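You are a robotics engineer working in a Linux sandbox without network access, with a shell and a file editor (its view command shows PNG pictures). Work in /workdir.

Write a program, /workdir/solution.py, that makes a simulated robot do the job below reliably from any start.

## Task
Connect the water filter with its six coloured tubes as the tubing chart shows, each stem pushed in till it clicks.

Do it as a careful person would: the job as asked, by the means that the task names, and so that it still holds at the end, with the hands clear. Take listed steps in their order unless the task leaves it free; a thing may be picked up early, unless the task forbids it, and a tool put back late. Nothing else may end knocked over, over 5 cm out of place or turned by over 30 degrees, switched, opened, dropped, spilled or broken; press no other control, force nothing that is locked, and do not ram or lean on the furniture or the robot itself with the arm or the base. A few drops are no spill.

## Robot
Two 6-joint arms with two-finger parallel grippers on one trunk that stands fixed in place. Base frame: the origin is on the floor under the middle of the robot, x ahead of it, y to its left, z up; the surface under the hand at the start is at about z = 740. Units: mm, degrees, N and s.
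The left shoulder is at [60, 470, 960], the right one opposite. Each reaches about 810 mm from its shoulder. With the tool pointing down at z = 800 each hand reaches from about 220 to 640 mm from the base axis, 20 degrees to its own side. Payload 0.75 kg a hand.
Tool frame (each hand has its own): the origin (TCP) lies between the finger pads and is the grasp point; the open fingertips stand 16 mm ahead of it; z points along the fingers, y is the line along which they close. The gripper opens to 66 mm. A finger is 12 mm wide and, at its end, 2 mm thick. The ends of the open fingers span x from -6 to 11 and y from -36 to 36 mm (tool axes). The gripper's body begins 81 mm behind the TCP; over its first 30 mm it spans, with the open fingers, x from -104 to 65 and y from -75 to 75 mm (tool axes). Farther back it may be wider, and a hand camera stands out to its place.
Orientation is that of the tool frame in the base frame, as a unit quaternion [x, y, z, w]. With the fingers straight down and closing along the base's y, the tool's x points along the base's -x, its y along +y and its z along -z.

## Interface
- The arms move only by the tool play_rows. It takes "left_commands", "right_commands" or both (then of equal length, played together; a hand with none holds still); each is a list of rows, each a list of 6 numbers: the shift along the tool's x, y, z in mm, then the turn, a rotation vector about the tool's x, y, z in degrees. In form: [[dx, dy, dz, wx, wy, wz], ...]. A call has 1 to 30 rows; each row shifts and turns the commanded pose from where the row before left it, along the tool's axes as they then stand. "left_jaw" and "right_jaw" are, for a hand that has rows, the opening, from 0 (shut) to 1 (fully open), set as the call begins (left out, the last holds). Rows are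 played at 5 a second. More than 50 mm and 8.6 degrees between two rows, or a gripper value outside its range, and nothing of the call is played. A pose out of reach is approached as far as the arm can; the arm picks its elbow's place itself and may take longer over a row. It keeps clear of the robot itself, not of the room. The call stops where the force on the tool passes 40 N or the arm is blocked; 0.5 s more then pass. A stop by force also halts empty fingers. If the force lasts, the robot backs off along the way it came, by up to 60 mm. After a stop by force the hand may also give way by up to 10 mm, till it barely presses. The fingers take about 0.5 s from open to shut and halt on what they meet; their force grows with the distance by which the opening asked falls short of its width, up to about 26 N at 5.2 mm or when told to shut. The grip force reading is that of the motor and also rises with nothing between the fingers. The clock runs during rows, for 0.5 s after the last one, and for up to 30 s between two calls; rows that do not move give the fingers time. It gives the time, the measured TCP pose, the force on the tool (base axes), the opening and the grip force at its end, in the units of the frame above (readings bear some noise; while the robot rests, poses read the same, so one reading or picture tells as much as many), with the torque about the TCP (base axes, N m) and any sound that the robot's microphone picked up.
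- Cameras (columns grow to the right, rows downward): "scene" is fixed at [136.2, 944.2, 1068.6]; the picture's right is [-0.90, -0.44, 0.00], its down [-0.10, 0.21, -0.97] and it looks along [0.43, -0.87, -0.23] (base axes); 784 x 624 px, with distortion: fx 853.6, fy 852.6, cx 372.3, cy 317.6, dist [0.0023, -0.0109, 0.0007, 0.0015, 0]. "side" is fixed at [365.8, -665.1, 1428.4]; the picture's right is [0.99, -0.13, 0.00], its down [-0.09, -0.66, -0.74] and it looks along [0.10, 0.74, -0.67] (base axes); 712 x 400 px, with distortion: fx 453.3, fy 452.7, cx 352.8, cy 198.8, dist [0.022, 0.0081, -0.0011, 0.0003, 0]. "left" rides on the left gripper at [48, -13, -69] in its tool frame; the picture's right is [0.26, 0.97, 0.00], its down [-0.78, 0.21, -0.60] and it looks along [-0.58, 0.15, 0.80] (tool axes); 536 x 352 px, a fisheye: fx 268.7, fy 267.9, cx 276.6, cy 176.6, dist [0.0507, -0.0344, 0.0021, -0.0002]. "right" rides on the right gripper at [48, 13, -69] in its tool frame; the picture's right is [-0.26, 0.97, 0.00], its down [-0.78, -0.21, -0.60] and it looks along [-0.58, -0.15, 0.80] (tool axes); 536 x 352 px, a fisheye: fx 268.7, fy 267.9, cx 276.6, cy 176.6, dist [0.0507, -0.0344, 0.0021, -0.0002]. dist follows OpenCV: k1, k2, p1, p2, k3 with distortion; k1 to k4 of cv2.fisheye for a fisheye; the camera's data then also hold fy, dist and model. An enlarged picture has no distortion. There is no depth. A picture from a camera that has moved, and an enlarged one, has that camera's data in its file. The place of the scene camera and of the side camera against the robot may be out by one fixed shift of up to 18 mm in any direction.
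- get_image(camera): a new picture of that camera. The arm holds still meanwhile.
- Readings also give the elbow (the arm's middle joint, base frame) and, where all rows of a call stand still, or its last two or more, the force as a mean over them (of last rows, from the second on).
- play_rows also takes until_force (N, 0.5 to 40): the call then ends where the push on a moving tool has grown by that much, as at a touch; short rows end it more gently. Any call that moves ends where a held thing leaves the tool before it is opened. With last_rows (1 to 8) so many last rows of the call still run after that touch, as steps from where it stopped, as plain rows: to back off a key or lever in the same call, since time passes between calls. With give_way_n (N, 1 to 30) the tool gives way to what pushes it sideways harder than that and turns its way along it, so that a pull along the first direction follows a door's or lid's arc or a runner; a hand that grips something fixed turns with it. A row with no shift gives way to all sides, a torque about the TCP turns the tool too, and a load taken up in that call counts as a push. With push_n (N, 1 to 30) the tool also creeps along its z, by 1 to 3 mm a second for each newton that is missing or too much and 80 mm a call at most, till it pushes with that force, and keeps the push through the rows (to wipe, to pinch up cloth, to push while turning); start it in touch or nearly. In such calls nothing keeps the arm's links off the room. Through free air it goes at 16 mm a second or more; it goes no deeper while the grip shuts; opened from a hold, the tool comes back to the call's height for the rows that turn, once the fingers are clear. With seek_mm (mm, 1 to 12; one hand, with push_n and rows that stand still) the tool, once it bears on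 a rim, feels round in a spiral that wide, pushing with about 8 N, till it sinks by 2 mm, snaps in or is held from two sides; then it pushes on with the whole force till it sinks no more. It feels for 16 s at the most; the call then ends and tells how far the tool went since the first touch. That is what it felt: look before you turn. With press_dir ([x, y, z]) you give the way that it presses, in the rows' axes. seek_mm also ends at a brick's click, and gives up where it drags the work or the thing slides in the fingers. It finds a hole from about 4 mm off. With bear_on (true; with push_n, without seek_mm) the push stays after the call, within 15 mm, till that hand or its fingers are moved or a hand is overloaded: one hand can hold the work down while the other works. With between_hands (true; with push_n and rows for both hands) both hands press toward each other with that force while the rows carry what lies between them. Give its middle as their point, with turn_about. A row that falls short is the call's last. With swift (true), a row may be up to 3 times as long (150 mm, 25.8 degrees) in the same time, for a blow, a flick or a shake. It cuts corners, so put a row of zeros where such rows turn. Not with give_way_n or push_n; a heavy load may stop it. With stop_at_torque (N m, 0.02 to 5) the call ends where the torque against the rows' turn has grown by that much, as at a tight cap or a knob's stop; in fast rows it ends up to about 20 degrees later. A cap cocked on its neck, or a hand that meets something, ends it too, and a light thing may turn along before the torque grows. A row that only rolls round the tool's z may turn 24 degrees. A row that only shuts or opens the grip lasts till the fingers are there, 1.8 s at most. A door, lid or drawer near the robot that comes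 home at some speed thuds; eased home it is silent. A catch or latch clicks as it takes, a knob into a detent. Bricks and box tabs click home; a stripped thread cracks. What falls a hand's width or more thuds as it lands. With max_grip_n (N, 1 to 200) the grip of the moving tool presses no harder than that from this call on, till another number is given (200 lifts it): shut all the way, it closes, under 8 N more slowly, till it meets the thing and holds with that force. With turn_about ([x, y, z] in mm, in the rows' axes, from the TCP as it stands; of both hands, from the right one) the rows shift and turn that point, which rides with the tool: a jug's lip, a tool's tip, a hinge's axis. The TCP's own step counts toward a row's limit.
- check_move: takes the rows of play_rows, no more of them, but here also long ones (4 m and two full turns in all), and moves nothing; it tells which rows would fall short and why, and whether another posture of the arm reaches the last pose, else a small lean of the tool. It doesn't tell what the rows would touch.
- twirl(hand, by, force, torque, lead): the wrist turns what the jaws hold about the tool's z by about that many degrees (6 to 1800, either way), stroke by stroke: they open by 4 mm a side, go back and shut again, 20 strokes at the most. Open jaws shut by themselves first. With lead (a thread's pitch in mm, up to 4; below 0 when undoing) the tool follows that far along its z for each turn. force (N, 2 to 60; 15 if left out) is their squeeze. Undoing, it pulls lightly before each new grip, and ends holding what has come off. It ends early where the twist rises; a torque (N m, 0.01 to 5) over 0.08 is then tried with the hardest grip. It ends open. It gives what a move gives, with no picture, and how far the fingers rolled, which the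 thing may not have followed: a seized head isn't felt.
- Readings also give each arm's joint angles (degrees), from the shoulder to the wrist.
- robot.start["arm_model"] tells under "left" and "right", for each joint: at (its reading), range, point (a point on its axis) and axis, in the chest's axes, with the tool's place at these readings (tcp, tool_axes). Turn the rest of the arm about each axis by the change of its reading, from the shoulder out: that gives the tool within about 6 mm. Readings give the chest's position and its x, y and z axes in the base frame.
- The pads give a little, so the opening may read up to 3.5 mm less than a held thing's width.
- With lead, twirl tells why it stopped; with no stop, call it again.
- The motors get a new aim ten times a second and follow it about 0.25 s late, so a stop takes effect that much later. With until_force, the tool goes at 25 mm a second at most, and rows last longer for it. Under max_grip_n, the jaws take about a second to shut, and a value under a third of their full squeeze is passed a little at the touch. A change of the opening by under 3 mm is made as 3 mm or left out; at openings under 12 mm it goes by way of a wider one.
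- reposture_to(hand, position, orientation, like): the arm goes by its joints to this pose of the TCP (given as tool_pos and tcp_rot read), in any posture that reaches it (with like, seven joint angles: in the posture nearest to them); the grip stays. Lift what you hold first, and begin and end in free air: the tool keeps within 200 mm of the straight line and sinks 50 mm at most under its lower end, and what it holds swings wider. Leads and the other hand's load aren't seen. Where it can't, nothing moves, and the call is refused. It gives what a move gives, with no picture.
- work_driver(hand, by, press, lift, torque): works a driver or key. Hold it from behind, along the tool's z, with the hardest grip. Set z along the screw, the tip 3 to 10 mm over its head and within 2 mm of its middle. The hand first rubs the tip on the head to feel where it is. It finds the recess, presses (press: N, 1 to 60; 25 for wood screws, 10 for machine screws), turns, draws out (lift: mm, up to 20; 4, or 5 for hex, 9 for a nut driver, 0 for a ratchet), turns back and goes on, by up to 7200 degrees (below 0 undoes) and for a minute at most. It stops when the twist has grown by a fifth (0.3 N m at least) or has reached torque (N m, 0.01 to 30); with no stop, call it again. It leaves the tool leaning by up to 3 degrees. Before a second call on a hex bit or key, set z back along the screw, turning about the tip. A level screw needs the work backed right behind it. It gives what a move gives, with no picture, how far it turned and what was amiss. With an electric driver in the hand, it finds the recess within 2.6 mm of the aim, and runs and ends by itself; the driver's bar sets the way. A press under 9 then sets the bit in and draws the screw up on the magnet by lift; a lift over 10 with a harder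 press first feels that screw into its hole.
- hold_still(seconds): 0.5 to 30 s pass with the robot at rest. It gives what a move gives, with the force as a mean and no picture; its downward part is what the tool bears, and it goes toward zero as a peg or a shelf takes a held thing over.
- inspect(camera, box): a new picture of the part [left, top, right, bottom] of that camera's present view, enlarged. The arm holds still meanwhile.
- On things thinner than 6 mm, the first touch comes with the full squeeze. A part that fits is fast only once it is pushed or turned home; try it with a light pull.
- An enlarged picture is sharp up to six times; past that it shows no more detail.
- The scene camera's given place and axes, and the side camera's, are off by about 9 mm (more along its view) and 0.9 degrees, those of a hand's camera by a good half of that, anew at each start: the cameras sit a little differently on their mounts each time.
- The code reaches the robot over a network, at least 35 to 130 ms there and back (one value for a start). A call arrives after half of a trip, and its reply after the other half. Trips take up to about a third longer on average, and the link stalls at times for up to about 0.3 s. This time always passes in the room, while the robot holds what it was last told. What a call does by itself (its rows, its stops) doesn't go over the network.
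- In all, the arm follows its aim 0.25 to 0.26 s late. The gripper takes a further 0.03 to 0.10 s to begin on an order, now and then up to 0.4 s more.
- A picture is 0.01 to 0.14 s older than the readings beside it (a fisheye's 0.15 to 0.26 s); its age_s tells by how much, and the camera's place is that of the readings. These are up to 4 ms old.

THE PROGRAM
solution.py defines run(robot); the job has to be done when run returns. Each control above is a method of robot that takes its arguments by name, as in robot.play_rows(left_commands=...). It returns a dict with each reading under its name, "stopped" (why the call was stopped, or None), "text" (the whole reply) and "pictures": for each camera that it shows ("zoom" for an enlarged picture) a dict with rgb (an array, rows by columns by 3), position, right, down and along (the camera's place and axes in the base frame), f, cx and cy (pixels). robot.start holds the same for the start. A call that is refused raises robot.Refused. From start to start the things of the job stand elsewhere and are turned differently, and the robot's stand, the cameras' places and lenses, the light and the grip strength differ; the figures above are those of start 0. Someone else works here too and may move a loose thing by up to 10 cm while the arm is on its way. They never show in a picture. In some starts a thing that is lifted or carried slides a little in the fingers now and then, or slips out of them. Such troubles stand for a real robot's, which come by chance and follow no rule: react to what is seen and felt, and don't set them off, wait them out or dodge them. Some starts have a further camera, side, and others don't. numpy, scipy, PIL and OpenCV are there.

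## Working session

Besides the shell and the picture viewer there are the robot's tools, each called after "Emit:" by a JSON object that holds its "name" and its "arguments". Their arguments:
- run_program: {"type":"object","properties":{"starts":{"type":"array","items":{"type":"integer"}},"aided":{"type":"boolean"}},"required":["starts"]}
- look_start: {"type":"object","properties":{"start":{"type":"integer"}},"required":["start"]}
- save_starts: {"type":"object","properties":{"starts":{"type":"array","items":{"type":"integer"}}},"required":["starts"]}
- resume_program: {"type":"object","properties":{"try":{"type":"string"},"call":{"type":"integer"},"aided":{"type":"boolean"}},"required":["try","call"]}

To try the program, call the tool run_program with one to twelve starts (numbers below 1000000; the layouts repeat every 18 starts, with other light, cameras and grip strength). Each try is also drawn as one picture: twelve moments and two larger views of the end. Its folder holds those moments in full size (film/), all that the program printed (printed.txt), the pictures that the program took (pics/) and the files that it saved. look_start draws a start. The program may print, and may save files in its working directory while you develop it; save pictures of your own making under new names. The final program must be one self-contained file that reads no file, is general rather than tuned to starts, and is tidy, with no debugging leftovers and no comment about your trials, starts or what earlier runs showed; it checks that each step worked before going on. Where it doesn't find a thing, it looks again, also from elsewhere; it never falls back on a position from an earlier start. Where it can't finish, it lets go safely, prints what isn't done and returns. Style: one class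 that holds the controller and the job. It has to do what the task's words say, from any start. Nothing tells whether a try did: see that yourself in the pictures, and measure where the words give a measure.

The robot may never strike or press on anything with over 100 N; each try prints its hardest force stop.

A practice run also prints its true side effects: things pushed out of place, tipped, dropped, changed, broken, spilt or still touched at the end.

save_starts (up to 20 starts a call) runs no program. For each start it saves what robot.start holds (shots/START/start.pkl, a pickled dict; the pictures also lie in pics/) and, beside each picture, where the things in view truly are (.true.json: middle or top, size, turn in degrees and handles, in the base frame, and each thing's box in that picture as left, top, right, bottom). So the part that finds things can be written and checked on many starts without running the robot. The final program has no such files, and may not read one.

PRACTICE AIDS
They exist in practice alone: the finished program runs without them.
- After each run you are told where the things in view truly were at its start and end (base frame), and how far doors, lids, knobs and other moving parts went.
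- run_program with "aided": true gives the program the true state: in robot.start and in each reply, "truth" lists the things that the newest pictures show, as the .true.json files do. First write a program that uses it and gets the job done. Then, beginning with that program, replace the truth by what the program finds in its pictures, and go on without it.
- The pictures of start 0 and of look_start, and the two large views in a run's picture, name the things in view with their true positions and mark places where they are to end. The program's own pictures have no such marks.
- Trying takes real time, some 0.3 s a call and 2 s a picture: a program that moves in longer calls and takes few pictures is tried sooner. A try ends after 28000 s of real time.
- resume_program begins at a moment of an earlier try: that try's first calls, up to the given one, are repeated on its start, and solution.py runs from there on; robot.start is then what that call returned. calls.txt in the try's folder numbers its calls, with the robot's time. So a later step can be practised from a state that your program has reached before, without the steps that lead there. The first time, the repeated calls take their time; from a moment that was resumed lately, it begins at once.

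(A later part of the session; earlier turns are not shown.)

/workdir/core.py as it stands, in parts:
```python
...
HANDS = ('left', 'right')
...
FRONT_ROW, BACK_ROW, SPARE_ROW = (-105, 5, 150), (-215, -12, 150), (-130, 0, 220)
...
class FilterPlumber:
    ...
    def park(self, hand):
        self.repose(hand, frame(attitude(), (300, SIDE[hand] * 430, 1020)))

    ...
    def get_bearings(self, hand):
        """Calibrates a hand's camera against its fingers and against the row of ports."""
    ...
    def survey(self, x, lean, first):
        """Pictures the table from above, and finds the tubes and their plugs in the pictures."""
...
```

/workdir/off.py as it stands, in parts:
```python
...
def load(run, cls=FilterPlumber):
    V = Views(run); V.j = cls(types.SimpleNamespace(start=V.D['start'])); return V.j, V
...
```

```bash
cd /workdir && sed -n 1010,1362p solution.py; cut -d' ' -f4- runs/039_*/calls.txt | sort | uniq -c | sort -rn | head -20
```

```text
                tubes[colour] = ends
        for colour, ends in loose.items():
            if any(other in tubes or CHART[other] > CHART[colour] for other in self.beneath(views, colour)):
                tubes[colour] = ends
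        return tubes

    def beneath(self, views, colour):
        """The tubes that this one lies on."""
        return [other for other in CHART if other != colour and self.lies_across(views, colour, other) > 4]

    def room(self, colour, y):
        """How far this tube keeps from the line along which another would be laid at y."""
        along, aside, _ = (self.tubes[colour] - [WAITING_X, y, 0]).T
        return np.sort(np.r_[abs(aside[(along < 35) & (along > -200)]), np.full(11, np.inf)])[10]

    def holds_near_bend(self, colour, ends):
        """Ways to pinch a loose tube at or near its bend, as (grip, piece), best first."""
        cloud, holds = self.tubes[colour], []
        distance = np.linalg.norm(cloud[:, None, :2] - ends[:, :2], axis=2).mean(1)
        short, taken = np.sort(distance)[-10] - distance, []
        for index in np.argsort(abs(short))[:(abs(short) < 58).sum()]:
            near = cloud[np.linalg.norm(cloud[:, :2] - cloud[index, :2], axis=1) < 12]
            place = np.r_[near[:, :2].mean(0), max(3, np.median(near[:, 2]) - 5)]
            if any(np.linalg.norm(place - other) < 12 for other in taken):
                continue
            taken.append(place)
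            tangent = np.linalg.eigh(np.cov(near[:, :2].T, bias=True))[1][:, 1]
            tubes, fixtures = self.clutter(colour, np.r_[place, yaw_of(tangent), 0]), self.fixtures(place[1])
            base = 0.6 * abs(short[index]) + 10 * self.failures_near(colour, place, 22)
            for side, lean, roll, hand in product((1, -1), (-18, 5, 18, 30), (-27, -15, 0, 15, 27), HANDS):
                piece, grip = np.r_[place, yaw_of(side * tangent), 0], Grip(0, hand, lean, roll, 0, 24)
                pose = self.grasp_pose(piece, grip)
                if self.strain(hand, pose) < np.inf and side * tangent @ [1, -SIDE[hand]] > 0:
                    cost = base + self.crowding(pose, grip.opening, tubes, fixtures)
                    holds.append((grip._replace(cost=cost + 0.1 * abs(lean - 5) + 0.012 * roll ** 2), piece))
        return sorted(holds, key=lambda hold: hold[0].cost)

    def carry_path(self, colour, ends, piece, grip, y):
        """The hand's poses that peel a tube off the table, let it hang, and lay it down with its plugs ahead at y."""
        hand, start = grip.hand, self.grasp_pose(piece, grip)
        legs = np.linalg.norm(ends[:, :2] - piece[:2], axis=1)
        length = max(legs.max(), min(2 * LEGS[colour] - legs.min(), LEGS[colour] + 50)) + STEM_END
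        axis = unit(((ends if len(ends) == 2 else self.tubes[colour]).mean(0)[:3] - piece[:3]) * [1, 1, 0])
        for forward in (0, 15, 30):
            place = (WAITING_X + STEM_END - length + forward, y, 5)
            end = frame(turn([0, 0, -yaw_of(axis)]), place) @ moved(start, -piece[:3])
            if self.strain(hand, end) < np.inf:
                break
        rise = [(0.02, 0.22 * length), (0.08, 0.43 * length), (0.2, 0.65 * length), (0.4, 0.8 * length),
                (0.4, length + 50)]
        # The stems first meet the table while the hand draws back, so that the legs trail instead of buckling.
        fall = [(0.85, length + 50), (0.85, length + 12), (0.5, length - 12), (0.25, 0.76 * length),
                (0.08, 0.48 * length), (0, 0.2 * length), (0, 0)]
        return ([self.drawn_in(hand, moved(start, ahead * length * axis + [0, 0, up]), 0.45 * up) for ahead, up in rise]
                + [self.drawn_in(hand, moved(end, (ahead * length, 0, up)), 55 * ahead) for ahead, up in fall])

    def drawn_in(self, hand, pose, most):
        """A pose that overstretches the arm, moved level toward the shoulder by at most so many mm."""
        inward = unit((self.base_origin(hand) + self.arm[hand]['point'][1] - pose[:3, 3]) * [1, 1, 0])
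        poses = (moved(pose, way * inward) for way in np.arange(0, most, 10))
        return next((near for near in poses if self.strain(hand, near) < np.inf), pose)

    def places_for(self, colour, untidy, beneath):
        """Where an untidy tube may be laid, as (cost, y): near its lane, or anywhere that clears the way for others."""
        others, places = [other for other in untidy if other != colour], []
        hinders = any(other in beneath or self.room(colour, LANES[other]) < 50 for other in others)
        now = self.tubes[colour][:, 1].mean()
        for y in range(-525, LANES['red'] + 16, 15):
            miss, rooms = abs(y - LANES[colour]), {other: self.room(other, y) for other in CHART if other != colour}
            met = {other for other in rooms if rooms[other] < 50}
            squeeze = sum(np.clip(70 - room, 0, 20) for room in rooms.values())
            aside = all(abs(y - place) > 80 for place in [now] + [LANES[other] for other in others])
            if miss <= 45 and not met:
                places.append((0.3 * miss + squeeze, y))
            elif aside and not met and (hinders or miss < abs(now - LANES[colour]) - 60):
                places.append((50 + 0.1 * miss + squeeze, y))
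            elif aside and hinders and met <= set(self.loose_tubes()) - set(untidy):
                places.append((100 + 0.1 * miss + squeeze, y))
        return sorted(places)

    def choose_move(self, views):
        """The best move of an untidy tube toward its lane, topmost tubes first, as (action, arguments), or None."""
        untidy, best = self.untidy(views), (np.inf, None)
        beneath = {colour: self.beneath(views, colour) for colour in CHART}
        for colour, ends in untidy.items():
            if any(colour in beneath[other] and other not in beneath[colour] for other in CHART):
                continue
            holds = self.holds_near_bend(colour, ends)
            for base, y in self.places_for(colour, untidy, beneath[colour]):
                base += 15 * self.setbacks['move', colour]
                for grip, piece in holds:
                    if base + grip.cost > best[0] or grip.cost > 60:
                        break
                    path = self.carry_path(colour, ends, piece, grip, y)
                    cost = base + grip.cost + max(self.strain(grip.hand, pose) for pose in path)
                    if cost < best[0]:
                        cost += self.crowding(path[-1], grip.opening, self.other_tubes(colour), self.fixtures(y))
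                    if cost < best[0] and self.reaches(grip.hand, path + [self.grasp_pose(piece, grip, 120)]):
                        best = cost, (self.move, (colour, ends, piece, grip, y))
        return best[1]

    # ---------------------------------------------------------------- taking and laying down

    def descend(self, thing, grip, backs):
        return all(self.go(grip.hand, self.grasp_pose(thing, grip, back), step=12, least=1) for back in backs)

    def take(self, colour, plug, grip):
        """Looks closely at a plug and grasps it; gives its pose in the grip, or None."""
        hand, views, outside = grip.hand, [], grip._replace(shift=grip.shift + grip.entry)
        self.use(hand)
        if not self.go(hand, self.grasp_pose(plug, outside, 120), opening=grip.opening):
            return None
        for back, spread in ((70, [4, 4, 2, 0.12, 0.1]), (30, [2, 2, 1.5, 0.05, 0.07])):
            if not self.descend(plug, outside, [back]):
                return None
            views.append(self.look(hand, carry(np.linalg.inv(self.where(hand)), plug[:3]), 170))
            plug, fit = self.fit_plug(views, [self.camera(view) for view in views], colour, plug, np.array(spread))
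            plug[2] = max(plug[2], BODY_RADIUS)
            if fit < 0.28:
                self.failures.append((colour, plug[:3]))
                return None
        slide = (grip._replace(shift=grip.shift + part * grip.entry) for part in (1, 0.7, 0.4, 0.15, 0) if grip.entry)
        if not (self.descend(plug, outside, (18, 12, 6)) and all(self.descend(plug, step, [2]) for step in slide)
                and self.descend(plug, grip, [0]) and 11 < self.grip(hand) < 23):
            return None
        grasp = np.linalg.inv(self.where(hand) @ FLIP)
        return np.r_[carry(grasp, plug[:3]) * [1, 0, 1], 0, np.arcsin((grasp[:3, :3] @ heading(*plug[3:]))[2])]

    def lift(self, hand, entry=0):
        """Draws what is held from under other tubes, the way the fingers came or else backward, and raises it."""
        pose = moved(self.where(hand), [0, 0, 8] - (entry or -18) * unit(self.where(hand)[:3, 0] * [1, 1, 0]))
        x, _, z = carry(pose, GRIP_POINT)
        raised = moved(pose, (min(0, -60 - x), 0, max(0, CARRY_HEIGHT - z)))
        return self.go(hand, pose, step=10) and self.go(hand, raised, step=15)

    def lay_down(self, hand, goal):
        return self.go(hand, moved(goal, (0, 0, 70)), step=15) and self.go(hand, moved(goal, (0, 0, 2)), step=12)

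    def let_go(self, hand):
        """Opens the fingers without pulling, and draws the hand back and up."""
        self.play(hand, self.holding_aim(hand))
        self.play(hand, self.aim[hand], max(24, self.reading[hand + '_gripper_width'] + 6), rest=3, max_grip_n=200)
        self.go(hand, self.where(hand) @ frame(position=(0, 0, -45)), step=10)
        self.play(hand, moved(self.aim[hand], (-20, 0, max(10, 170 - self.where(hand)[2, 3]))))
        self.repose(hand, self.aim[hand])

    def pinch(self, colour, piece, grip):
        """Centres the fingers on a piece of tube by a close look and pinches it; gives the piece's pose, or None."""
        hand, asides = grip.hand, np.arange(-25, 25.1, 0.5)
        self.use(hand)
        if not (self.go(hand, self.grasp_pose(piece, grip, 120), opening=grip.opening)
                and self.descend(piece, grip, [45])):
            return None
        view = self.look(hand, carry(np.linalg.inv(self.where(hand)), piece[:3]), 170)
        across = np.outer(asides, heading(piece[3] + np.pi / 2, 0.0))
        grid = piece[:3] + across[:, None] + np.outer(range(-6, 7, 2), heading(piece[3], 0.0))
        profile = sample(self.likeness(view, colour) * view['open'], self.pixels(view, grid)).mean(1)
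        profile = np.convolve(profile, np.ones(13) / 13, 'same') - 0.01 * abs(asides)
        piece = piece + np.r_[across[profile.argmax()], 0, 0]
        for deeper in (0.5, 4) if profile.max() > 0.2 else ():
            for opening, backs in ((grip.opening, (20, 10, 3)), (12, [-deeper])):
                if not (self.play(hand, self.aim[hand], opening)
                        and self.descend(piece, grip._replace(opening=opening), backs)):
                    return None
                self.play(hand, self.holding_aim(hand))  # fingers that press on the table jam as they shut
            if self.grip(hand, 14) > 3:
                return piece
        return None

    def shift(self, colour, piece, port, grip, goal):
        """Takes a tube behind its plug and moves it to where the plug can be grasped."""
        hand = grip.hand
        self.setbacks['shift', port] += 1
        self.setbacks['connect', port] //= 2
        if self.pinch(colour, piece, grip) is not None:
            if np.linalg.norm(goal[:3, 3] - self.where(hand)[:3, 3]) < 100:
                self.go(hand, moved(goal, (0, 0, 6)), step=10)
            elif self.lift(hand):
                self.lay_down(hand, goal)
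        self.let_go(hand)

    def move(self, colour, ends, piece, grip, y):
        """Lifts a loose tube by its bend and lays it down straight at y."""
        self.setbacks['move', colour] += 1
        held = self.pinch(colour, piece, grip)
        if held is not None and all(self.go(grip.hand, pose, step=20)
                                    for pose in self.carry_path(colour, ends, held, grip, y)):
            for port in CHART[colour]:
                self.setbacks['connect', port] = 0
        else:
            self.failures.append((colour, piece[:3]))
        self.let_go(grip.hand)

    # ---------------------------------------------------------------- plugging in

    def see_held(self, hand, colour, held, spread):
        """The held plug's pose in the grip, how well that fits, and the picture that shows it."""
        view = self.look(hand, carry(FLIP, held[:3] + 13 * heading(*held[3:])), 140, 1.4 if colour == 'white' else 0.45)
        centred = held * [1, 0, 1, 0, 1]
        held, fit = self.fit_plug([view], [FLIP @ self.mount[hand]], colour, centred, np.array(spread), held=True)
        return held, fit * (11 < self.reading[hand + '_gripper_width'] < 16.5), view

    @staticmethod
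    def tip(held):
        """The held stem's tip in the tool's axes."""
        return carry(FLIP, held[:3] + STEM_END * heading(*held[3:]))

    def depth(self, hand, held):
        """How far the held stem's tip is beyond the face of the ports."""
        return carry(self.where(hand), self.tip(held))[0]

    def see_hole(self, view, port):
        """Where a port is by this picture, or None where it is hidden or not found."""
        hand = view['hand']
        rings = self.find_rings(view, PORTS[port], (4, 4), 0.2)
        shown = self.in_sight(hand, carry(np.linalg.inv(self.where(hand)), PORTS[port])) > 3
        return rings[0][1] if shown and rings and rings[0][0] > 0.3 else None

    def bring(self, hand, held, roll, place, **options):
        """Moves the held stem's tip to a place, with the stem parallel to the ports."""
        rotation = attitude(0, -np.degrees(held[4]), roll)
        return self.go(hand, frame(rotation, place - rotation @ self.tip(held)), **options)

    def line_up(self, hand, colour, held, roll, port):
        """Holds the stem before the port till two looks agree on its pose; gives that pose and the hole, or None."""
        # Where the nearer finger would hide the port, the hand stands aside to peer past it.
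        hidden = 8 - self.in_sight(hand, carry(FLIP, held[:3] + (STEM_END + 30) * heading(*held[3:])))
        place = PORTS[port] - [30, 0, 0] - SIDE[hand] * max(0, hidden) * attitude(roll=roll)[:, 1]
        for look in range(3):
            if not (self.bring(hand, held, roll, place + [-8, 0, 3], step=10)
                    and self.bring(hand, held, roll, place, least=1)):
                return None
            before = self.tip(held)
            held, fit, view = self.see_held(hand, colour, held, [1 + look / 2, 0.3, 1 + look / 2, 0.02, 0.06])
            if fit == 0 or not -3 < -np.degrees(held[4]) < 35:
                return None
            hole = self.see_hole(view, port)
            if hole is None:
                self.sight_ports(self.look(hand, carry(np.linalg.inv(self.where(hand)), PORTS[port]), 130), 10, [port])
            elif fit > 0.2 and np.linalg.norm(self.tip(held) - before) < 2.5:
                return held, hole
        return None

    def insert(self, hand, colour, held, port):
        """Brings the held stem into the port, aiming anew after each miss, and pushes it; tells whether it got in."""
        seen, fit, _ = self.see_held(hand, colour, held, [2, 0.4, 1.5, 0.02, 0.1])
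        held = seen if fit > 0.33 else held
        roll, early = self.best_push(hand, colour, port, -np.degrees(held[4]))[1], 0.0
        if fit == 0 or not self.bring(hand, held, roll, PORTS[port] + [-50, 0, CARRY_HEIGHT - PORT_HEIGHT], step=15):
            return False
        for attempt, (aside, above) in enumerate(AIMS):
            lined_up = self.line_up(hand, colour, held, roll, port)
            if lined_up is None:
                return False
            held, hole = lined_up
            for gap in (23, 16, 10, 4, -1, -5, -8):
                if gap == -8 and self.depth(hand, held) < 2.2 - early:
                    break
                place = hole + [-gap, aside, above + 0.6 * early]
                if not self.bring(hand, held, roll, place, least=1, push=np.zeros(3) if gap < 0 else None):
                    return False
                if gap == 16 and attempt == 0:
                    nearer = self.see_hole(self.look(hand, self.tip(held), 130), port)
                    hole = hole if nearer is None else nearer
            depth = self.depth(hand, held)
            if depth > 3.5 - early and self.push_home(hand, held):
                return True
            # A stem that meets the face early is farther from the camera, and so lower, than it looked.
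            early = np.clip(0.6 - depth, 0, 1.5)
            if not self.go(hand, moved(self.where(hand), (-16, 0, 0))) or depth < -4 and attempt:
                return False
        return False

    def push_home(self, hand, held):
        """Pushes along the port's axis, ever more firmly, till the stem clicks; tells whether it is in at all."""
        start, trim = self.where(hand), np.zeros(3)
        line = place = carry(start, GRIP_POINT)
        for force in PUSHES:
            goal = moved(start, [place[0] - line[0] + 2, 0, 0] + trim)
            self.go(hand, goal, push=np.array([force, 0, 0]), step=50, least=1, rest=2)
            place, depth = carry(self.where(hand), GRIP_POINT), self.depth(hand, held)
            if self.clicked or depth > 20:
                break
            if force >= 7 and depth < 7.5 or force >= 12 and depth < 8.5:
                return False
            trim = np.clip(trim + 0.5 * (line - place) * [0, 1, 1], -3, 3)
        return True

    def put_aside(self, colour, port, grip):
        """Lays a plug that is still in the fingers down where it can be grasped anew."""
        hand = grip.hand
        if self.reading[hand + '_gripper_width'] > 5 and self.lift(hand):
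            plug = np.r_[carry(self.where(hand), GRIP_POINT), yaw_of(-self.where(hand)[:3, 0]), 0]
            pose = self.grasp_pose(plug, grip._replace(roll=np.clip(grip.roll, -10, 10)))
            goal = self.best_place(colour, plug, port, grip, pose)[1]
            if goal is not None:
                self.lay_down(hand, goal)

    def connect(self, colour, plug, port, grip):
        """Takes a plug to its port and pushes it home, which the click tells."""
        self.clicked = False
        hand, held = grip.hand, self.take(colour, plug, grip)
        if held is not None and self.port_of(colour, plug) is not None:
            self.setbacks['push', port] += int(self.depth(hand, held) > 15.5)
            self.push_home(hand, held)
        elif held is not None and not (self.lift(hand, grip.entry) and self.insert(hand, colour, held, port)):
            self.put_aside(colour, port, grip)
            self.clicked = False
        self.let_go(hand)
        # A stem that is in to its shoulder and yields no further to three firm pushes has clicked unheard.
        if self.clicked or self.setbacks['push', port] >= 3:
            self.seated.add(port)
            self.setbacks['push', port] = 0
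        else:
            self.setbacks['connect', port] += 1

    # ---------------------------------------------------------------- the job

    def next_step(self):
        """Looks at the table, from farther rows too where need be, and decides what to do; None if nothing."""
        untidy = self.untidy(self.survey(*FRONT_ROW))
        step = self.choose_plug()
        if len(self.seated) == len(PORTS):
            return None
        if step is None or untidy:
            step = self.choose_move(self.survey(*BACK_ROW)) or step or self.choose_plug()
        if step is None:
            self.failures.clear()
            self.survey(*SPARE_ROW)
            step = self.choose_plug()
        return step

    def work(self):
        for hand in HANDS:
            self.park(hand)
        if all(self.get_bearings(hand) for hand in HANDS):
            for _ in range(MOST_STEPS):
                step = self.next_step()
                if step is None:
                    break
                action, arguments = step
                try:
                    action(*arguments)
                except self.robot.Refused:
                    self.let_go(self.active)
        self.park(self.active)
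        for colour, ports in CHART.items():
            for port in sorted(set(ports) - self.seated):
                print(f'Not done: the {colour} tube is not home in the {PORT_NAMES[port]} port.')


def run(robot):
    FilterPlumber(robot).work()
   8251 play_rows
   2997 inspect
    662 reposture_to
```

```bash
cd /workdir && ls runs/039_start1010/film; ls runs/039_start1010/pics | wc -l; ls runs/039_start1010/pics | tail -8; f=$(ls runs/039_start1010/pics/*.json | tail -1); cat $f; echo; cat e0.py; cat mk.sh; tail -60 runs/039_start1010/calls.txt | awk '{printf "%s ", substr($4,1,3)}'
```

```text
00_0s.png
01_38s.png
02_81s.png
03_141s.png
04_201s.png
05_285s.png
06_394s.png
07_545s.png
08_716s.png
09_882s.png
10_1033s.png
11_1205s.png
476
960_zoom.json
960_zoom.png
962_zoom.json
962_zoom.png
964_zoom.json
964_zoom.png
966_zoom.json
966_zoom.png
{"position": [265.4, -408.9, 1165.2], "right": [0.1973, 0.9787, -0.0568], "down": [0.7353, -0.1094, 0.6688], "along": [0.6483, -0.1737, -0.7412], "f": 426.7, "cx": 243.5, "cy": 369.8, "age_s": 0.174}
Exp = Dev
#!/bin/bash
cd /workdir; cat src/[1-9]*.py > core.py; if [ $# -gt 0 ]; then cat core.py dev.py "$@" > solution.py; fi
pla ins pla ins pla ins rep pla pla ins pla ins pla pla pla pla pla pla pla ins pla pla pla ins pla pla ins pla pla pla pla pla pla pla pla pla pla pla pla pla pla pla pla rep pla ins pla ins pla ins rep pla ins pla ins pla ins pla ins rep 
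```

Emit:
{"name": "run_program", "arguments": {"starts": [2028,2029,2030,2031,2032,2033], "aided": false}}

```text
start 2028: the program ran to its end; ended at 1312 s after 933 calls; force stops 6, the hardest at 40 N; side effects: none; picture: runs/040_start2028/film.png
truly, at the start (base frame, mm): red tube middle [318.0, 402.0, 744.0]; red stem plug middle [421.0, 389.0, 747.0], turned -116.0 degrees; red stem plug middle [391.0, 328.0, 747.0], turned -116.0 degrees; white tube middle [390.0, 433.0, 748.0]; white stem plug middle [460.0, 499.0, 747.0], turned -57.0 degrees; white stem plug middle [498.0, 442.0, 747.0], turned -57.0 degrees; green tube middle [416.0, 75.0, 744.0]; green stem plug middle [512.0, 115.0, 747.0], turned -87.0 degrees; green stem plug middle [515.0, 47.0, 747.0], turned -87.0 degrees; blue tube middle [364.0, 257.0, 744.0]; blue stem plug middle [480.0, 283.0, 747.0], turned -94.0 degrees; blue stem plug middle [475.0, 215.0, 747.0], turned -94.0 degrees; black tube middle [372.0, -79.0, 744.0]; black stem plug middle [464.0, -30.0, 747.0], turned -81.0 degrees; black stem plug middle [474.0, -97.0, 747.0], turned -81.0 degrees; yellow tube middle [432.0, -227.0, 752.0]
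truly, at the end (base frame, mm): red tube middle [470.0, 427.0, 773.0]; red stem plug middle [567.0, 470.0, 785.0], turned -90.0 degrees; red stem plug middle [567.0, 385.0, 785.0], turned -90.0 degrees; white tube middle [471.0, 317.0, 776.0]; white stem plug middle [567.0, 335.0, 785.0], turned -90.0 degrees; white stem plug middle [567.0, 265.0, 785.0], turned -90.0 degrees; green tube middle [470.0, 179.0, 773.0]; green stem plug middle [567.0, 215.0, 785.0], turned -90.0 degrees; green stem plug middle [567.0, 145.0, 785.0], turned -90.0 degrees; blue tube middle [466.0, -11.0, 765.0]; blue stem plug middle [567.0, 95.0, 785.0], turned -91.0 degrees; blue stem plug middle [567.0, -120.0, 785.0], turned -91.0 degrees; black tube middle [469.0, 5.0, 772.0]; black stem plug middle [566.0, 45.0, 785.0], turned -89.0 degrees; black stem plug middle [567.0, -35.0, 785.0], turned -89.0 degrees; yellow tube middle [470.0, -213.0, 765.0]

start 2029: the program ran to its end; ended at 1169 s after 857 calls; force stops 3, the hardest at 40 N; side effects: none; picture: runs/040_start2029/film.png
truly, at the start (base frame, mm): red tube middle [369.0, 337.0, 744.0]; red stem plug middle [460.0, 386.0, 747.0], turned -81.0 degrees; red stem plug middle [471.0, 319.0, 747.0], turned -81.0 degrees; white tube middle [304.0, 508.0, 744.0]; white stem plug middle [406.0, 531.0, 747.0], turned -96.0 degrees; white stem plug middle [398.0, 463.0, 747.0], turned -96.0 degrees; green tube middle [386.0, 115.0, 746.0]; green stem plug middle [486.0, 141.0, 747.0], turned -95.0 degrees; green stem plug middle [482.0, 75.0, 748.0], turned -94.0 degrees; blue tube middle [306.0, 166.0, 744.0]; blue stem plug middle [425.0, 201.0, 747.0], turned -89.0 degrees; blue stem plug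 middle [413.0, 111.0, 747.0], turned -100.0 degrees; black tube middle [301.0, 79.0, 748.0]; black stem plug middle [397.0, 56.0, 748.0], turned -122.0 degrees; black stem plug middle [382.0, 18.0, 748.0], turned -109.0 degrees; yellow tube middle [391.0, -234.0, 752.0]
truly, at the end (base frame, mm): red tube middle [420.0, 427.0, 773.0]; red stem plug middle [517.0, 470.0, 785.0], turned -90.0 degrees; red stem plug middle [516.0, 385.0, 785.0], turned -90.0 degrees; white tube middle [420.0, 300.0, 771.0]; white stem plug middle [517.0, 335.0, 785.0], turned -90.0 degrees; white stem plug middle [517.0, 265.0, 785.0], turned -90.0 degrees; green tube middle [420.0, 180.0, 773.0]; green stem plug middle [517.0, 215.0, 785.0], turned -90.0 degrees; green stem plug middle [517.0, 145.0, 785.0], turned -90.0 degrees; blue tube middle [415.0, -14.0, 772.0]; blue stem plug middle [517.0, 95.0, 785.0], turned -89.0 degrees; blue stem plug middle [516.0, -120.0, 785.0], turned -91.0 degrees; black tube middle [420.0, 9.0, 772.0]; black stem plug middle [517.0, 45.0, 785.0], turned -90.0 degrees; black stem plug middle [516.0, -35.0, 785.0], turned -90.0 degrees; yellow tube middle [420.0, -210.0, 765.0]

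start 2030: the program ran to its end; ended at 1241 s after 935 calls; force stops 8, the hardest at 45 N; side effects: none; picture: runs/040_start2030/film.png
truly, at the start (base frame, mm): red tube middle [269.0, 142.0, 744.0]; red stem plug middle [360.0, 192.0, 747.0], turned -80.0 degrees; red stem plug middle [371.0, 125.0, 747.0], turned -80.0 degrees; white tube middle [393.0, 293.0, 744.0]; white stem plug middle [489.0, 333.0, 747.0], turned -87.0 degrees; white stem plug middle [492.0, 265.0, 747.0], turned -87.0 degrees; green tube middle [436.0, -56.0, 744.0]; green stem plug middle [533.0, -20.0, 747.0], turned -89.0 degrees; green stem plug middle [534.0, -88.0, 747.0], turned -89.0 degrees; blue tube middle [376.0, 213.0, 748.0]; blue stem plug middle [491.0, 189.0, 747.0], turned -120.0 degrees; blue stem plug middle [457.0, 130.0, 747.0], turned -120.0 degrees; black tube middle [429.0, -196.0, 744.0]; black stem plug middle [530.0, -171.0, 747.0], turned -95.0 degrees; black stem plug middle [523.0, -239.0, 747.0], turned -95.0 degrees; yellow tube middle [421.0, -337.0, 752.0]
truly, at the end (base frame, mm): red tube middle [470.0, 327.0, 774.0]; red stem plug middle [567.0, 370.0, 785.0], turned -90.0 degrees; red stem plug middle [567.0, 285.0, 785.0], turned -90.0 degrees; white tube middle [469.0, 199.0, 774.0]; white stem plug middle [566.0, 235.0, 785.0], turned -89.0 degrees; white stem plug middle [567.0, 165.0, 785.0], turned -90.0 degrees; green tube middle [470.0, 77.0, 774.0]; green stem plug middle [567.0, 115.0, 785.0], turned -91.0 degrees; green stem plug middle [567.0, 45.0, 785.0], turned -90.0 degrees; blue tube middle [465.0, -116.0, 772.0]; blue stem plug middle [567.0, -5.0, 785.0], turned -88.0 degrees; blue stem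 plug middle [567.0, -220.0, 785.0], turned -91.0 degrees; black tube middle [469.0, -90.0, 773.0]; black stem plug middle [566.0, -55.0, 785.0], turned -89.0 degrees; black stem plug middle [566.0, -135.0, 785.0], turned -90.0 degrees; yellow tube middle [469.0, -314.0, 766.0]

start 2031: the program ran to its end; ended at 1198 s after 904 calls; force stops 5, the hardest at 40 N; side effects: none; picture: runs/040_start2031/film.png
truly, at the start (base frame, mm): red tube middle [424.0, 106.0, 744.0]; red stem plug middle [497.0, 174.0, 747.0], turned -60.0 degrees; red stem plug middle [531.0, 115.0, 747.0], turned -60.0 degrees; white tube middle [411.0, 264.0, 744.0]; white stem plug middle [477.0, 344.0, 747.0], turned -59.0 degrees; white stem plug middle [512.0, 286.0, 747.0], turned -59.0 degrees; green tube middle [328.0, -81.0, 744.0]; green stem plug middle [429.0, -79.0, 747.0], turned -109.0 degrees; green stem plug middle [413.0, -143.0, 747.0], turned -108.0 degrees; blue tube middle [286.0, 27.0, 746.0]; blue stem plug middle [392.0, 57.0, 750.0], turned 117.0 degrees; blue stem plug middle [394.0, 30.0, 751.0], turned 81.0 degrees; black tube middle [417.0, -296.0, 744.0]; black stem plug middle [495.0, -227.0, 747.0], turned -68.0 degrees; black stem plug middle [520.0, -290.0, 747.0], turned -68.0 degrees; yellow tube middle [430.0, -444.0, 752.0]
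truly, at the end (base frame, mm): red tube middle [471.0, 238.0, 773.0]; red stem plug middle [567.0, 270.0, 785.0], turned -90.0 degrees; red stem plug middle [567.0, 185.0, 785.0], turned -90.0 degrees; white tube middle [470.0, 97.0, 774.0]; white stem plug middle [567.0, 135.0, 785.0], turned -90.0 degrees; white stem plug middle [566.0, 65.0, 785.0], turned -90.0 degrees; green tube middle [470.0, -22.0, 773.0]; green stem plug middle [567.0, 15.0, 785.0], turned -92.0 degrees; green stem plug middle [567.0, -55.0, 785.0], turned -90.0 degrees; blue tube middle [466.0, -215.0, 774.0]; blue stem plug middle [567.0, -320.0, 785.0], turned 89.0 degrees; blue stem plug middle [567.0, -105.0, 785.0], turned 91.0 degrees; black tube middle [469.0, -192.0, 772.0]; black stem plug middle [566.0, -155.0, 785.0], turned -90.0 degrees; black stem plug middle [567.0, -235.0, 785.0], turned -90.0 degrees; yellow tube middle [470.0, -413.0, 765.0]

start 2032: the program ran to its end; ended at 1107 s after 819 calls; force stops 1, the hardest at 40 N; side effects: none; picture: runs/040_start2032/film.png
truly, at the start (base frame, mm): red tube middle [388.0, 276.0, 744.0]; red stem plug middle [492.0, 276.0, 747.0], turned -109.0 degrees; red stem plug middle [469.0, 212.0, 747.0], turned -109.0 degrees; white tube middle [344.0, 382.0, 744.0]; white stem plug middle [440.0, 421.0, 747.0], turned -87.0 degrees; white stem plug middle [443.0, 353.0, 747.0], turned -87.0 degrees; green tube middle [354.0, -41.0, 746.0]; green stem plug middle [420.0, 33.0, 747.0], turned -62.0 degrees; green stem plug middle [449.0, -8.0, 753.0], turned -52.0 degrees; blue tube middle [386.0, 82.0, 744.0]; blue stem plug middle [488.0, 142.0, 747.0], turned -76.0 degrees; blue stem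 plug middle [504.0, 76.0, 747.0], turned -76.0 degrees; black tube middle [415.0, -49.0, 744.0]; black stem plug middle [518.0, -56.0, 747.0], turned -114.0 degrees; black stem plug middle [492.0, -119.0, 747.0], turned -113.0 degrees; yellow tube middle [418.0, -336.0, 752.0]
truly, at the end (base frame, mm): red tube middle [469.0, 327.0, 775.0]; red stem plug middle [566.0, 370.0, 785.0], turned -90.0 degrees; red stem plug middle [567.0, 285.0, 785.0], turned -90.0 degrees; white tube middle [469.0, 199.0, 772.0]; white stem plug middle [567.0, 235.0, 785.0], turned -90.0 degrees; white stem plug middle [566.0, 165.0, 785.0], turned -90.0 degrees; green tube middle [470.0, 77.0, 775.0]; green stem plug middle [567.0, 115.0, 785.0], turned -89.0 degrees; green stem plug middle [567.0, 45.0, 785.0], turned -90.0 degrees; blue tube middle [465.0, -114.0, 769.0]; blue stem plug middle [567.0, -5.0, 785.0], turned -88.0 degrees; blue stem plug middle [567.0, -220.0, 785.0], turned -91.0 degrees; black tube middle [470.0, -89.0, 770.0]; black stem plug middle [567.0, -55.0, 785.0], turned -90.0 degrees; black stem plug middle [567.0, -135.0, 785.0], turned -90.0 degrees; yellow tube middle [469.0, -315.0, 766.0]

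start 2033: the program ran to its end; ended at 1198 s after 891 calls; force stops 4, the hardest at 40 N; side effects: none; picture: runs/040_start2033/film.png
truly, at the start (base frame, mm): red tube middle [287.0, 203.0, 744.0]; red stem plug middle [379.0, 250.0, 747.0], turned -82.0 degrees; red stem plug middle [389.0, 183.0, 747.0], turned -82.0 degrees; white tube middle [426.0, 415.0, 744.0]; white stem plug middle [527.0, 439.0, 747.0], turned -96.0 degrees; white stem plug middle [520.0, 371.0, 747.0], turned -96.0 degrees; green tube middle [380.0, -52.0, 748.0]; green stem plug middle [455.0, 17.0, 748.0], turned -66.0 degrees; green stem plug middle [481.0, -36.0, 748.0], turned -61.0 degrees; blue tube middle [347.0, 128.0, 744.0]; blue stem plug middle [467.0, 148.0, 747.0], turned -103.0 degrees; blue stem plug middle [451.0, 81.0, 747.0], turned -103.0 degrees; black tube middle [333.0, -123.0, 745.0]; black stem plug middle [433.0, -116.0, 749.0], turned -104.0 degrees; black stem plug middle [426.0, -161.0, 747.0], turned -94.0 degrees; yellow tube middle [435.0, -350.0, 752.0]
truly, at the end (base frame, mm): red tube middle [470.0, 326.0, 774.0]; red stem plug middle [567.0, 370.0, 785.0], turned -89.0 degrees; red stem plug middle [567.0, 285.0, 785.0], turned -90.0 degrees; white tube middle [470.0, 198.0, 774.0]; white stem plug middle [567.0, 235.0, 785.0], turned -89.0 degrees; white stem plug middle [567.0, 165.0, 785.0], turned -90.0 degrees; green tube middle [471.0, 75.0, 775.0]; green stem plug middle [567.0, 115.0, 785.0], turned -89.0 degrees; green stem plug middle [567.0, 45.0, 785.0], turned -90.0 degrees; blue tube middle [465.0, -118.0, 772.0]; blue stem plug middle [566.0, -5.0, 785.0], turned -88.0 degrees; blue stem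 plug middle [567.0, -220.0, 785.0], turned -92.0 degrees; black tube middle [470.0, -90.0, 772.0]; black stem plug middle [567.0, -55.0, 785.0], turned -90.0 degrees; black stem plug middle [567.0, -135.0, 785.0], turned -90.0 degrees; yellow tube middle [470.0, -310.0, 764.0]
```

```bash
cd /workdir && cmp core.py solution.py && echo same; wc -c runs/040_*/printed.txt | tail -7
cat > v_end.py <<'E'
import glob, json, cv2, numpy as np
sup = {1008:(521,420),1009:(571,370),1010:(521,270),1011:(571,370),1012:(521,370),1013:(571,420),1014:(571,370),1015:(571,420),1016:(521,320),1017:(521,420),1018:(471,370),1019:(571,370),
2028:(571,470),2029:(521,470),2030:(571,370),2031:(571,270),2032:(571,370),2033:(571,370)}
tiles=[]
for s,(x,y) in sup.items():
    d=glob.glob(f'runs/0[34]*_start{s}')[0]
    js=sorted(glob.glob(d+'/pics/*_zoom.json'),key=lambda p:int(p.split('/')[-1].split('_')[0]))[-7:]
    P=np.array([x-15,y-615,785.])
    best=None
    for j in js:
        c=json.load(open(j)); v=P-np.array(c['position'])
        u=np.array([v@c['right'],v@c['down']])/(v@c['along'])*c['f']+[c['cx'],c['cy']]
        im=cv2.imread(j[:-5]+'.png')
        m=min(u[0],u[1],im.shape[1]-u[0],im.shape[0]-u[1])
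        key=abs(c['position'][1]-P[1])+1000*(m<40)
        if best is None or key<best[0]: best=(key,im,u)
    _,im,u=best
    t=cv2.getRectSubPix(im,(130,130),(float(u[0]),float(u[1])))
    t=cv2.resize(t,(260,260),interpolation=cv2.INTER_CUBIC)
    cv2.putText(t,str(s),(4,18),0,0.6,(255,255,255),2); tiles.append(t)
cv2.imwrite('v/yellow_end.png',np.vstack([np.hstack(tiles[i:i+6]) for i in (0,6,12)]))
E
python3 v_end.py
```

```text
same
0 runs/040_start2028/printed.txt
0 runs/040_start2029/printed.txt
0 runs/040_start2030/printed.txt
0 runs/040_start2031/printed.txt
0 runs/040_start2032/printed.txt
0 runs/040_start2033/printed.txt
0 total
```

View /workdir/v/yellow_end.png

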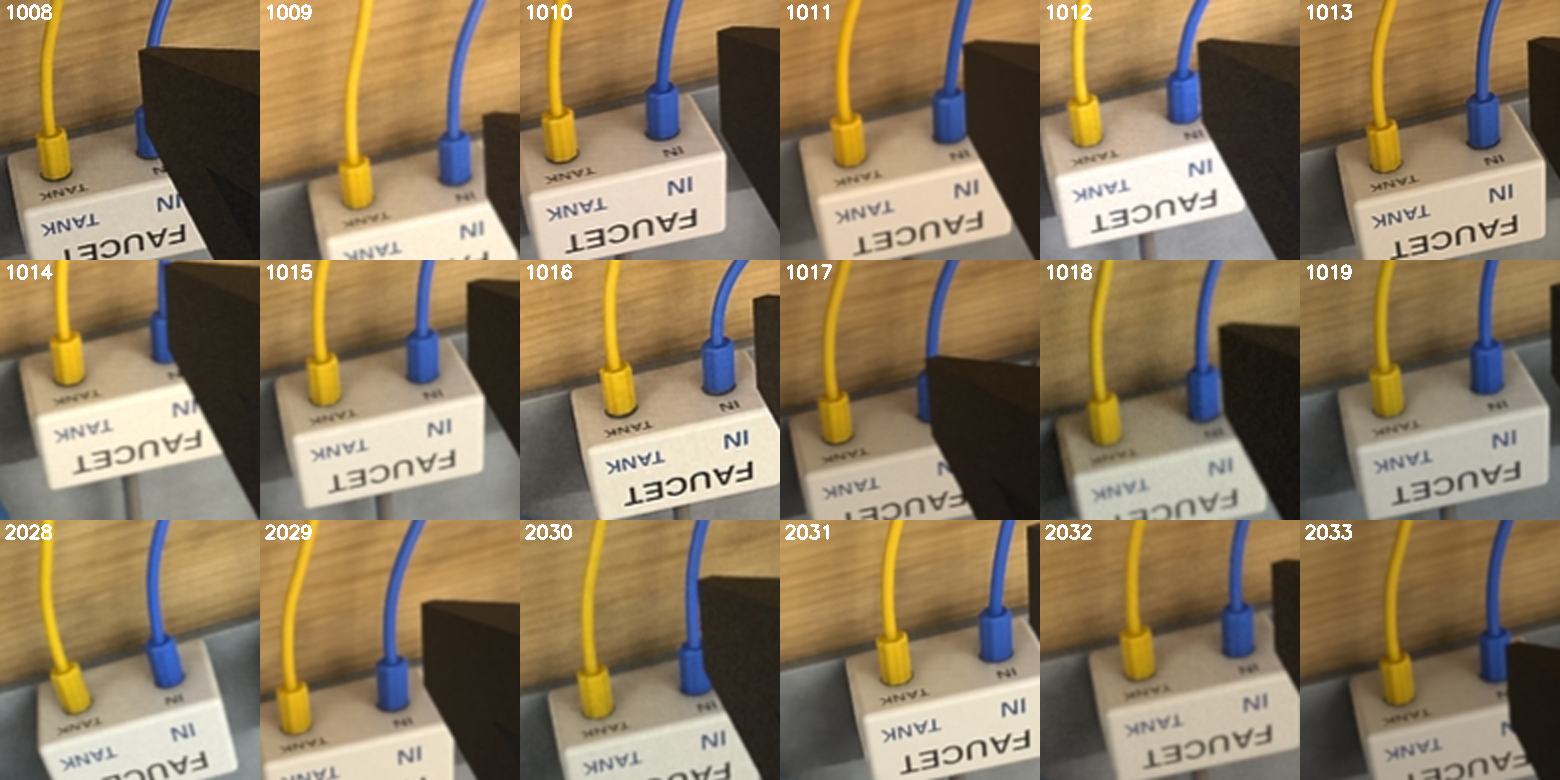

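```bash
cd /workdir && cat dev.py; ls e*.py; tail -3 runs/039_start1010/calls.txt runs/039_start1011/calls.txt; ls runs/037_start66 2>/dev/null | head; grep -m6 -i "click\|snap" runs/037_start66/dbg.txt | cut -c1-260
```

```text
# ======== development harness ========
import pickle, builtins, time, traceback, sys
def fl(a, n=1): return ' '.join(f'{float(x):.{n}f}' for x in np.ravel(a))
np.set_printoptions(precision=2, suppress=True, linewidth=220)
_log = []
def dbg(*a, **k):
    if not _log: _log.append(open('dbg.txt', 'w'))
    builtins.print(*a, file=_log[0], flush=True, **k)
class Proxy:
    def __init__(s, robot):
        s.robot = robot; s.start = robot.start; s.Refused = robot.Refused; s.n = 0; s.calls = []; s.truth = robot.start.get('truth')
    def __getattr__(s, name):
        f = getattr(s.robot, name)
        def g(**k):
            r = f(**k); s.n += 1
            if r.get('truth'): s.truth = r['truth']
            s.calls.append((name, k, {a: b for a, b in r.items() if a != 'pictures'}))
            return r
        return g
class Dev(FilterPlumber):
    def __init__(s, robot):
        s.views = []; s.moves = []; s.steps = []; s.hole = PORTS[0]; s.found = {}
        super().__init__(robot)
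    def look(s, hand, *a, **k):
        v = super().look(hand, *a, **k); v['n'] = s.robot.n; v['tag'] = sys._getframe(1).f_code.co_name; v['truth'] = s.robot.truth; v['i'] = len(s.views)
        v['cal'] = s.calibration[hand].copy(); v['mount'] = s.mount[hand].copy(); v['wood'] = s.wood.get(hand)
        s.views.append({k: x for k, x in v.items() if k in ('f','cx','cy','hand','read','opening','jacobian','n','tag','truth','i','cal','mount','wood','shade')})
        return v
    def fit_plug(s, views, cameras, colour, start, spread, held=False):
        p, f = super().fit_plug(views, cameras, colour, start, spread, held)
        s.views[views[-1]['i']].setdefault('fits', []).append(dict(camera=cameras[-1], colour=colour, start=start, spread=spread, held=held, plug=p.copy(), fit=f))
        if views[-1]['tag'] != 'survey': dbg(f"  v{views[-1]['i']} {'held' if held else views[-1]['tag']} {colour} {fl(p[:3])} {fl(np.degrees(p[3:]))} fit {f:.2f}" + (f' tip {fl(s.tip(p))} w {views[-1]["opening"]}' if held else ''))
        return p, f
    def see_hole(s, view, port):
        r = super().see_hole(view, port); s.views[view['i']]['hole'] = r
        dbg('    hole', None if r is None else fl(r - PORTS[port])); s.hole = PORTS[port] if r is None else r
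        return r
    def find_fingers(s, h, v):
        m = s.mount[h][:3, 3].copy(); q = super().find_fingers(h, v); dbg('fingers', h, f'{q:.2f}', fl(s.mount[h][:3, 3] - m)); return q
    def get_bearings(s, h):
        r = super().get_bearings(h)
        if r:
            m = s.calibrate(h); c = s.calibration[h]; dbg('cal', h, len(m), f'{np.median(m):.2f} {m.max():.2f}', fl(c[:3] + BOARD_GUESS), '|', fl(np.degrees(c[3:10])), '|', fl(c[10:13]), fl(np.degrees(c[13:])))
        return r
    def survey(s, *a):
        v = super().survey(*a); s.surveys.append(dict(views=[x['i'] for x in v], plugs=dict(s.plugs), tubes={c: p.astype(np.float16) for c, p in s.tubes.items()})); return v
    def next_step(s):
        before = set(s.seated); t = time.process_time(); s.surveys = []; r = super().next_step()
        s.steps.append(dict(s.surveys[-1], surveys=s.surveys, seated=before, setbacks=Counter(s.setbacks), n=s.robot.n,
                            step=r and (0, r[0].__name__, [tuple(a) if isinstance(a, Grip) else a for a in r[1]])))
        dbg(f'STEP {len(s.steps) - 1} views {s.surveys[0]["views"][0]}-{s.surveys[-1]["views"][-1]} call {s.robot.n} t {s.reading["t"]:.0f} cpu {time.process_time() - t:.0f} seated {sorted(s.seated)}' + (f' REOPENED {before - s.seated}' if before - s.seated else ''))
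        if r and r[0].__name__ == 'move':
            c, ends, piece, g, y = r[1]; dbg(f'MOVE {c} port {y} cost 0 at {fl(piece[:3], 0)} {np.degrees(piece[3]):.0f} grip {g.cost:.0f} {g.hand} {fl(g[2:], 0)}')
        elif r:
            a = r[1]; g = a[3]; dbg(f'{r[0].__name__.upper()} {a[0]} port {a[2]} cost 0 at {fl(a[1][:3], 0)} {fl(np.degrees(a[1][3:]), 0)} grip {g.cost:.0f} {g.hand} {fl(g[2:], 0)}' + (f' -> {fl(a[4][:3, 3], 0)}' if len(a) > 4 else ''))
        s.save(); return r
    def pinch(s, colour, piece, grip):
        r = super().pinch(colour, piece, grip); dbg('  pinch', None if r is None else fl(r[:3] - piece[:3])); return r
    def connect(s, colour, plug, port, *a):
        s.hole = PORTS[port]; r = super().connect(colour, plug, port, *a); dbg('RESULT', colour, port, port in s.seated, 'call', s.robot.n); return r
    def grip(s, h, *a):
        w = super().grip(h, *a); dbg('  grip', w, 'call', s.robot.n); return w
    def trace(s, h, held, hole, gap, off=None):
        t = carry(s.where(h), s.tip(held)) - s.hole
        if off is not None: dbg(f'      push {gap:.0f} tip {fl(t)} grip {fl(off)} F {fl(s.reading.get(h + "_mean force", s.reading[h + "_force"]), 0)}', 'CLICK' * s.clicked)
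        elif gap < 5: dbg(f'     gap {gap} tip {fl(t)} F {fl(s.reading[h + "_force"], 0)}')
    def go(s, h, goal, *a, **k):
        if s.angles_for(h, goal) is None: dbg('   UNREACHABLE', sys._getframe(1).f_code.co_name, h, fl(goal[:3, 3], 0))
        r = super().go(h, goal, *a, **k); f = sys._getframe(1)
        if f.f_code.co_name == 'push_home': L = f.f_locals; s.trace(h, L['held'], None, L['force'], carry(s.where(h), GRIP_POINT) - L['line'])
        elif f.f_code.co_name == 'bring' and f.f_back.f_code.co_name == 'insert' and 'gap' in f.f_back.f_locals: L = f.f_back.f_locals; s.trace(h, L['held'], None, L['gap'])
        return r
    def play(s, h, goal, *a, **k):
        q0 = s.inverse(h, s.read_pose(h)); c0 = s.inverse(h, s.aim[h]); r = super().play(h, goal, *a, **k); who = sys._getframe(1).f_code.co_name
        s.moves.append((h, who, q0, c0, s.inverse(h, s.read_pose(h)), s.inverse(h, goal), r, s.robot.n, s.reading[h + '_force'], s.reading[h + '_gripper_width']))
        if not r: dbg('   STOP', s.robot.n, s.reading['stopped'])
        if 'thud' in s.reading['text']: dbg('   THUD', s.robot.n)
        return r
    def save(s):
        st = dict(s.robot.start); st['pictures'] = {k: {a: b for a, b in p.items() if a != 'rgb'} for k, p in st['pictures'].items()}
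        pickle.dump(dict(start=st, views=s.views, calls=s.robot.calls, moves=s.moves, steps=s.steps), open('D.pkl', 'wb'))
def run(robot):
    d = Exp(Proxy(robot))
    try: d.work()
    except Exception: dbg(traceback.format_exc()); builtins.print('EXC', traceback.format_exc()[-300:])
    d.save(); builtins.print('seated', len(d.seated), 'steps', len(d.steps))
e0.py
e1.py
e10.py
e11.py
e12.py
e13.py
e2.py
e3.py
e4.py
e5.py
e6.py
e7.py
e8.py
e9.py
e_.py
ed.py
D.pkl
calls.txt
dbg.txt
film
film.png
pics
printed.txt
solution.py
      push 22 tip 16.6 0.1 -0.2 grip 10.7 0.1 -0.2 F -36 -9 -2 CLICK
      push 17 tip 17.5 -0.1 -1.0 grip 11.5 0.2 -0.1 F -34 14 2 CLICK
      push 12 tip 17.7 0.4 -1.2 grip 11.3 0.1 0.0 F -33 -14 4 CLICK
      push 9 tip 16.5 -0.4 -0.2 grip 9.5 -0.2 0.3 F -31 -17 3 CLICK
      push 12 tip 16.9 0.0 -0.6 grip 10.6 0.3 0.0 F -34 14 4 CLICK
      push 12 tip 16.3 0.0 -1.0 grip 10.7 0.2 -0.2 F -28 10 1 CLICKtail: option used in invalid context -- 3
```

```bash
cd /workdir && tail -qn1 runs/039_start1010/calls.txt runs/039_start1011/calls.txt && cat > e14.py <<'E'
class Exp(Dev):
    def work(s):
        for h in HANDS: s.park(h)
        for h in HANDS: s.get_bearings(h)
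        s.survey(*FRONT_ROW) if setattr(s, 'surveys', []) is None else None
        st = dict(s.robot.start); st.pop('truth', None)
        st['pictures'] = {k: {a: (b.shape if a == 'rgb' else b) for a, b in p.items()} for k, p in st['pictures'].items()}
        pickle.dump(dict(start=st, mount=s.mount, calibration=s.calibration, sightings=s.sightings, wood=s.wood), open('C.pkl', 'wb'))
E
./mk.sh e14.py
```

```text
909 1205.3 s reposture_to
961 1285.8 s reposture_to
```

Emit:
{"name": "run_program", "arguments": {"starts": [1010,1011], "aided": true}}

```text
start 1010: the program ran to its end; ended at 64 s after 58 calls; force stops 0; side effects: none; picture: runs/041_start1010/film.png
truly, at the start (base frame, mm): red tube middle [347.0, 108.0, 744.0]; red stem plug middle [406.0, 190.0, 747.0], turned -54.0 degrees; red stem plug middle [433.0, 156.0, 747.0], turned -43.0 degrees; white tube middle [267.0, 308.0, 744.0]; white stem plug middle [371.0, 302.0, 747.0], turned -113.0 degrees; white stem plug middle [345.0, 239.0, 747.0], turned -113.0 degrees; green tube middle [323.0, -217.0, 746.0]; green stem plug middle [411.0, -164.0, 748.0], turned -78.0 degrees; green stem plug middle [427.0, -229.0, 748.0], turned -78.0 degrees; blue tube middle [328.0, -51.0, 746.0]; blue stem plug middle [410.0, 15.0, 752.0], turned 143.0 degrees; blue stem plug middle [429.0, -2.0, 750.0], turned 105.0 degrees; black tube middle [387.0, -162.0, 744.0]; black stem plug middle [484.0, -125.0, 747.0], turned -88.0 degrees; black stem plug middle [486.0, -193.0, 747.0], turned -88.0 degrees; yellow tube middle [372.0, -437.0, 752.0]
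truly, at the end (base frame, mm): red tube middle [347.0, 108.0, 744.0]; red stem plug middle [406.0, 190.0, 747.0], turned -54.0 degrees; red stem plug middle [433.0, 156.0, 747.0], turned -43.0 degrees; white tube middle [267.0, 308.0, 744.0]; white stem plug middle [371.0, 302.0, 747.0], turned -113.0 degrees; white stem plug middle [345.0, 239.0, 747.0], turned -113.0 degrees; green tube middle [323.0, -217.0, 746.0]; green stem plug middle [411.0, -164.0, 748.0], turned -78.0 degrees; green stem plug middle [427.0, -229.0, 748.0], turned -78.0 degrees; blue tube middle [328.0, -51.0, 746.0]; blue stem plug middle [410.0, 15.0, 752.0], turned 143.0 degrees; blue stem plug middle [429.0, -2.0, 750.0], turned 105.0 degrees; black tube middle [387.0, -162.0, 744.0]; black stem plug middle [484.0, -125.0, 747.0], turned -88.0 degrees; black stem plug middle [486.0, -193.0, 747.0], turned -88.0 degrees; yellow tube middle [372.0, -437.0, 752.0]
seated 0 steps 0

start 1011: the program ran to its end; ended at 64 s after 58 calls; force stops 0; side effects: none; picture: runs/041_start1011/film.png
truly, at the start (base frame, mm): red tube middle [405.0, 309.0, 754.0]; red stem plug middle [503.0, 295.0, 747.0], turned -115.0 degrees; red stem plug middle [475.0, 233.0, 747.0], turned -115.0 degrees; white tube middle [339.0, 310.0, 744.0]; white stem plug middle [413.0, 384.0, 747.0], turned -64.0 degrees; white stem plug middle [442.0, 323.0, 747.0], turned -64.0 degrees; green tube middle [393.0, 19.0, 744.0]; green stem plug middle [496.0, 23.0, 747.0], turned -107.0 degrees; green stem plug middle [478.0, -38.0, 747.0], turned -105.0 degrees; blue tube middle [343.0, 117.0, 746.0]; blue stem plug middle [425.0, 186.0, 750.0], turned 141.0 degrees; blue stem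 plug middle [447.0, 150.0, 747.0], turned 100.0 degrees; black tube middle [355.0, -135.0, 744.0]; black stem plug middle [458.0, -120.0, 747.0], turned -102.0 degrees; black stem plug middle [445.0, -187.0, 747.0], turned -101.0 degrees; yellow tube middle [435.0, -350.0, 752.0]
truly, at the end (base frame, mm): red tube middle [405.0, 309.0, 754.0]; red stem plug middle [503.0, 295.0, 747.0], turned -115.0 degrees; red stem plug middle [475.0, 233.0, 747.0], turned -115.0 degrees; white tube middle [339.0, 310.0, 744.0]; white stem plug middle [413.0, 384.0, 747.0], turned -64.0 degrees; white stem plug middle [442.0, 323.0, 747.0], turned -64.0 degrees; green tube middle [393.0, 19.0, 744.0]; green stem plug middle [496.0, 23.0, 747.0], turned -107.0 degrees; green stem plug middle [478.0, -38.0, 747.0], turned -105.0 degrees; blue tube middle [343.0, 117.0, 746.0]; blue stem plug middle [425.0, 186.0, 750.0], turned 141.0 degrees; blue stem plug middle [447.0, 150.0, 747.0], turned 100.0 degrees; black tube middle [355.0, -135.0, 744.0]; black stem plug middle [458.0, -120.0, 747.0], turned -102.0 degrees; black stem plug middle [445.0, -187.0, 747.0], turned -101.0 degrees; yellow tube middle [435.0, -350.0, 752.0]
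seated 0 steps 0
```

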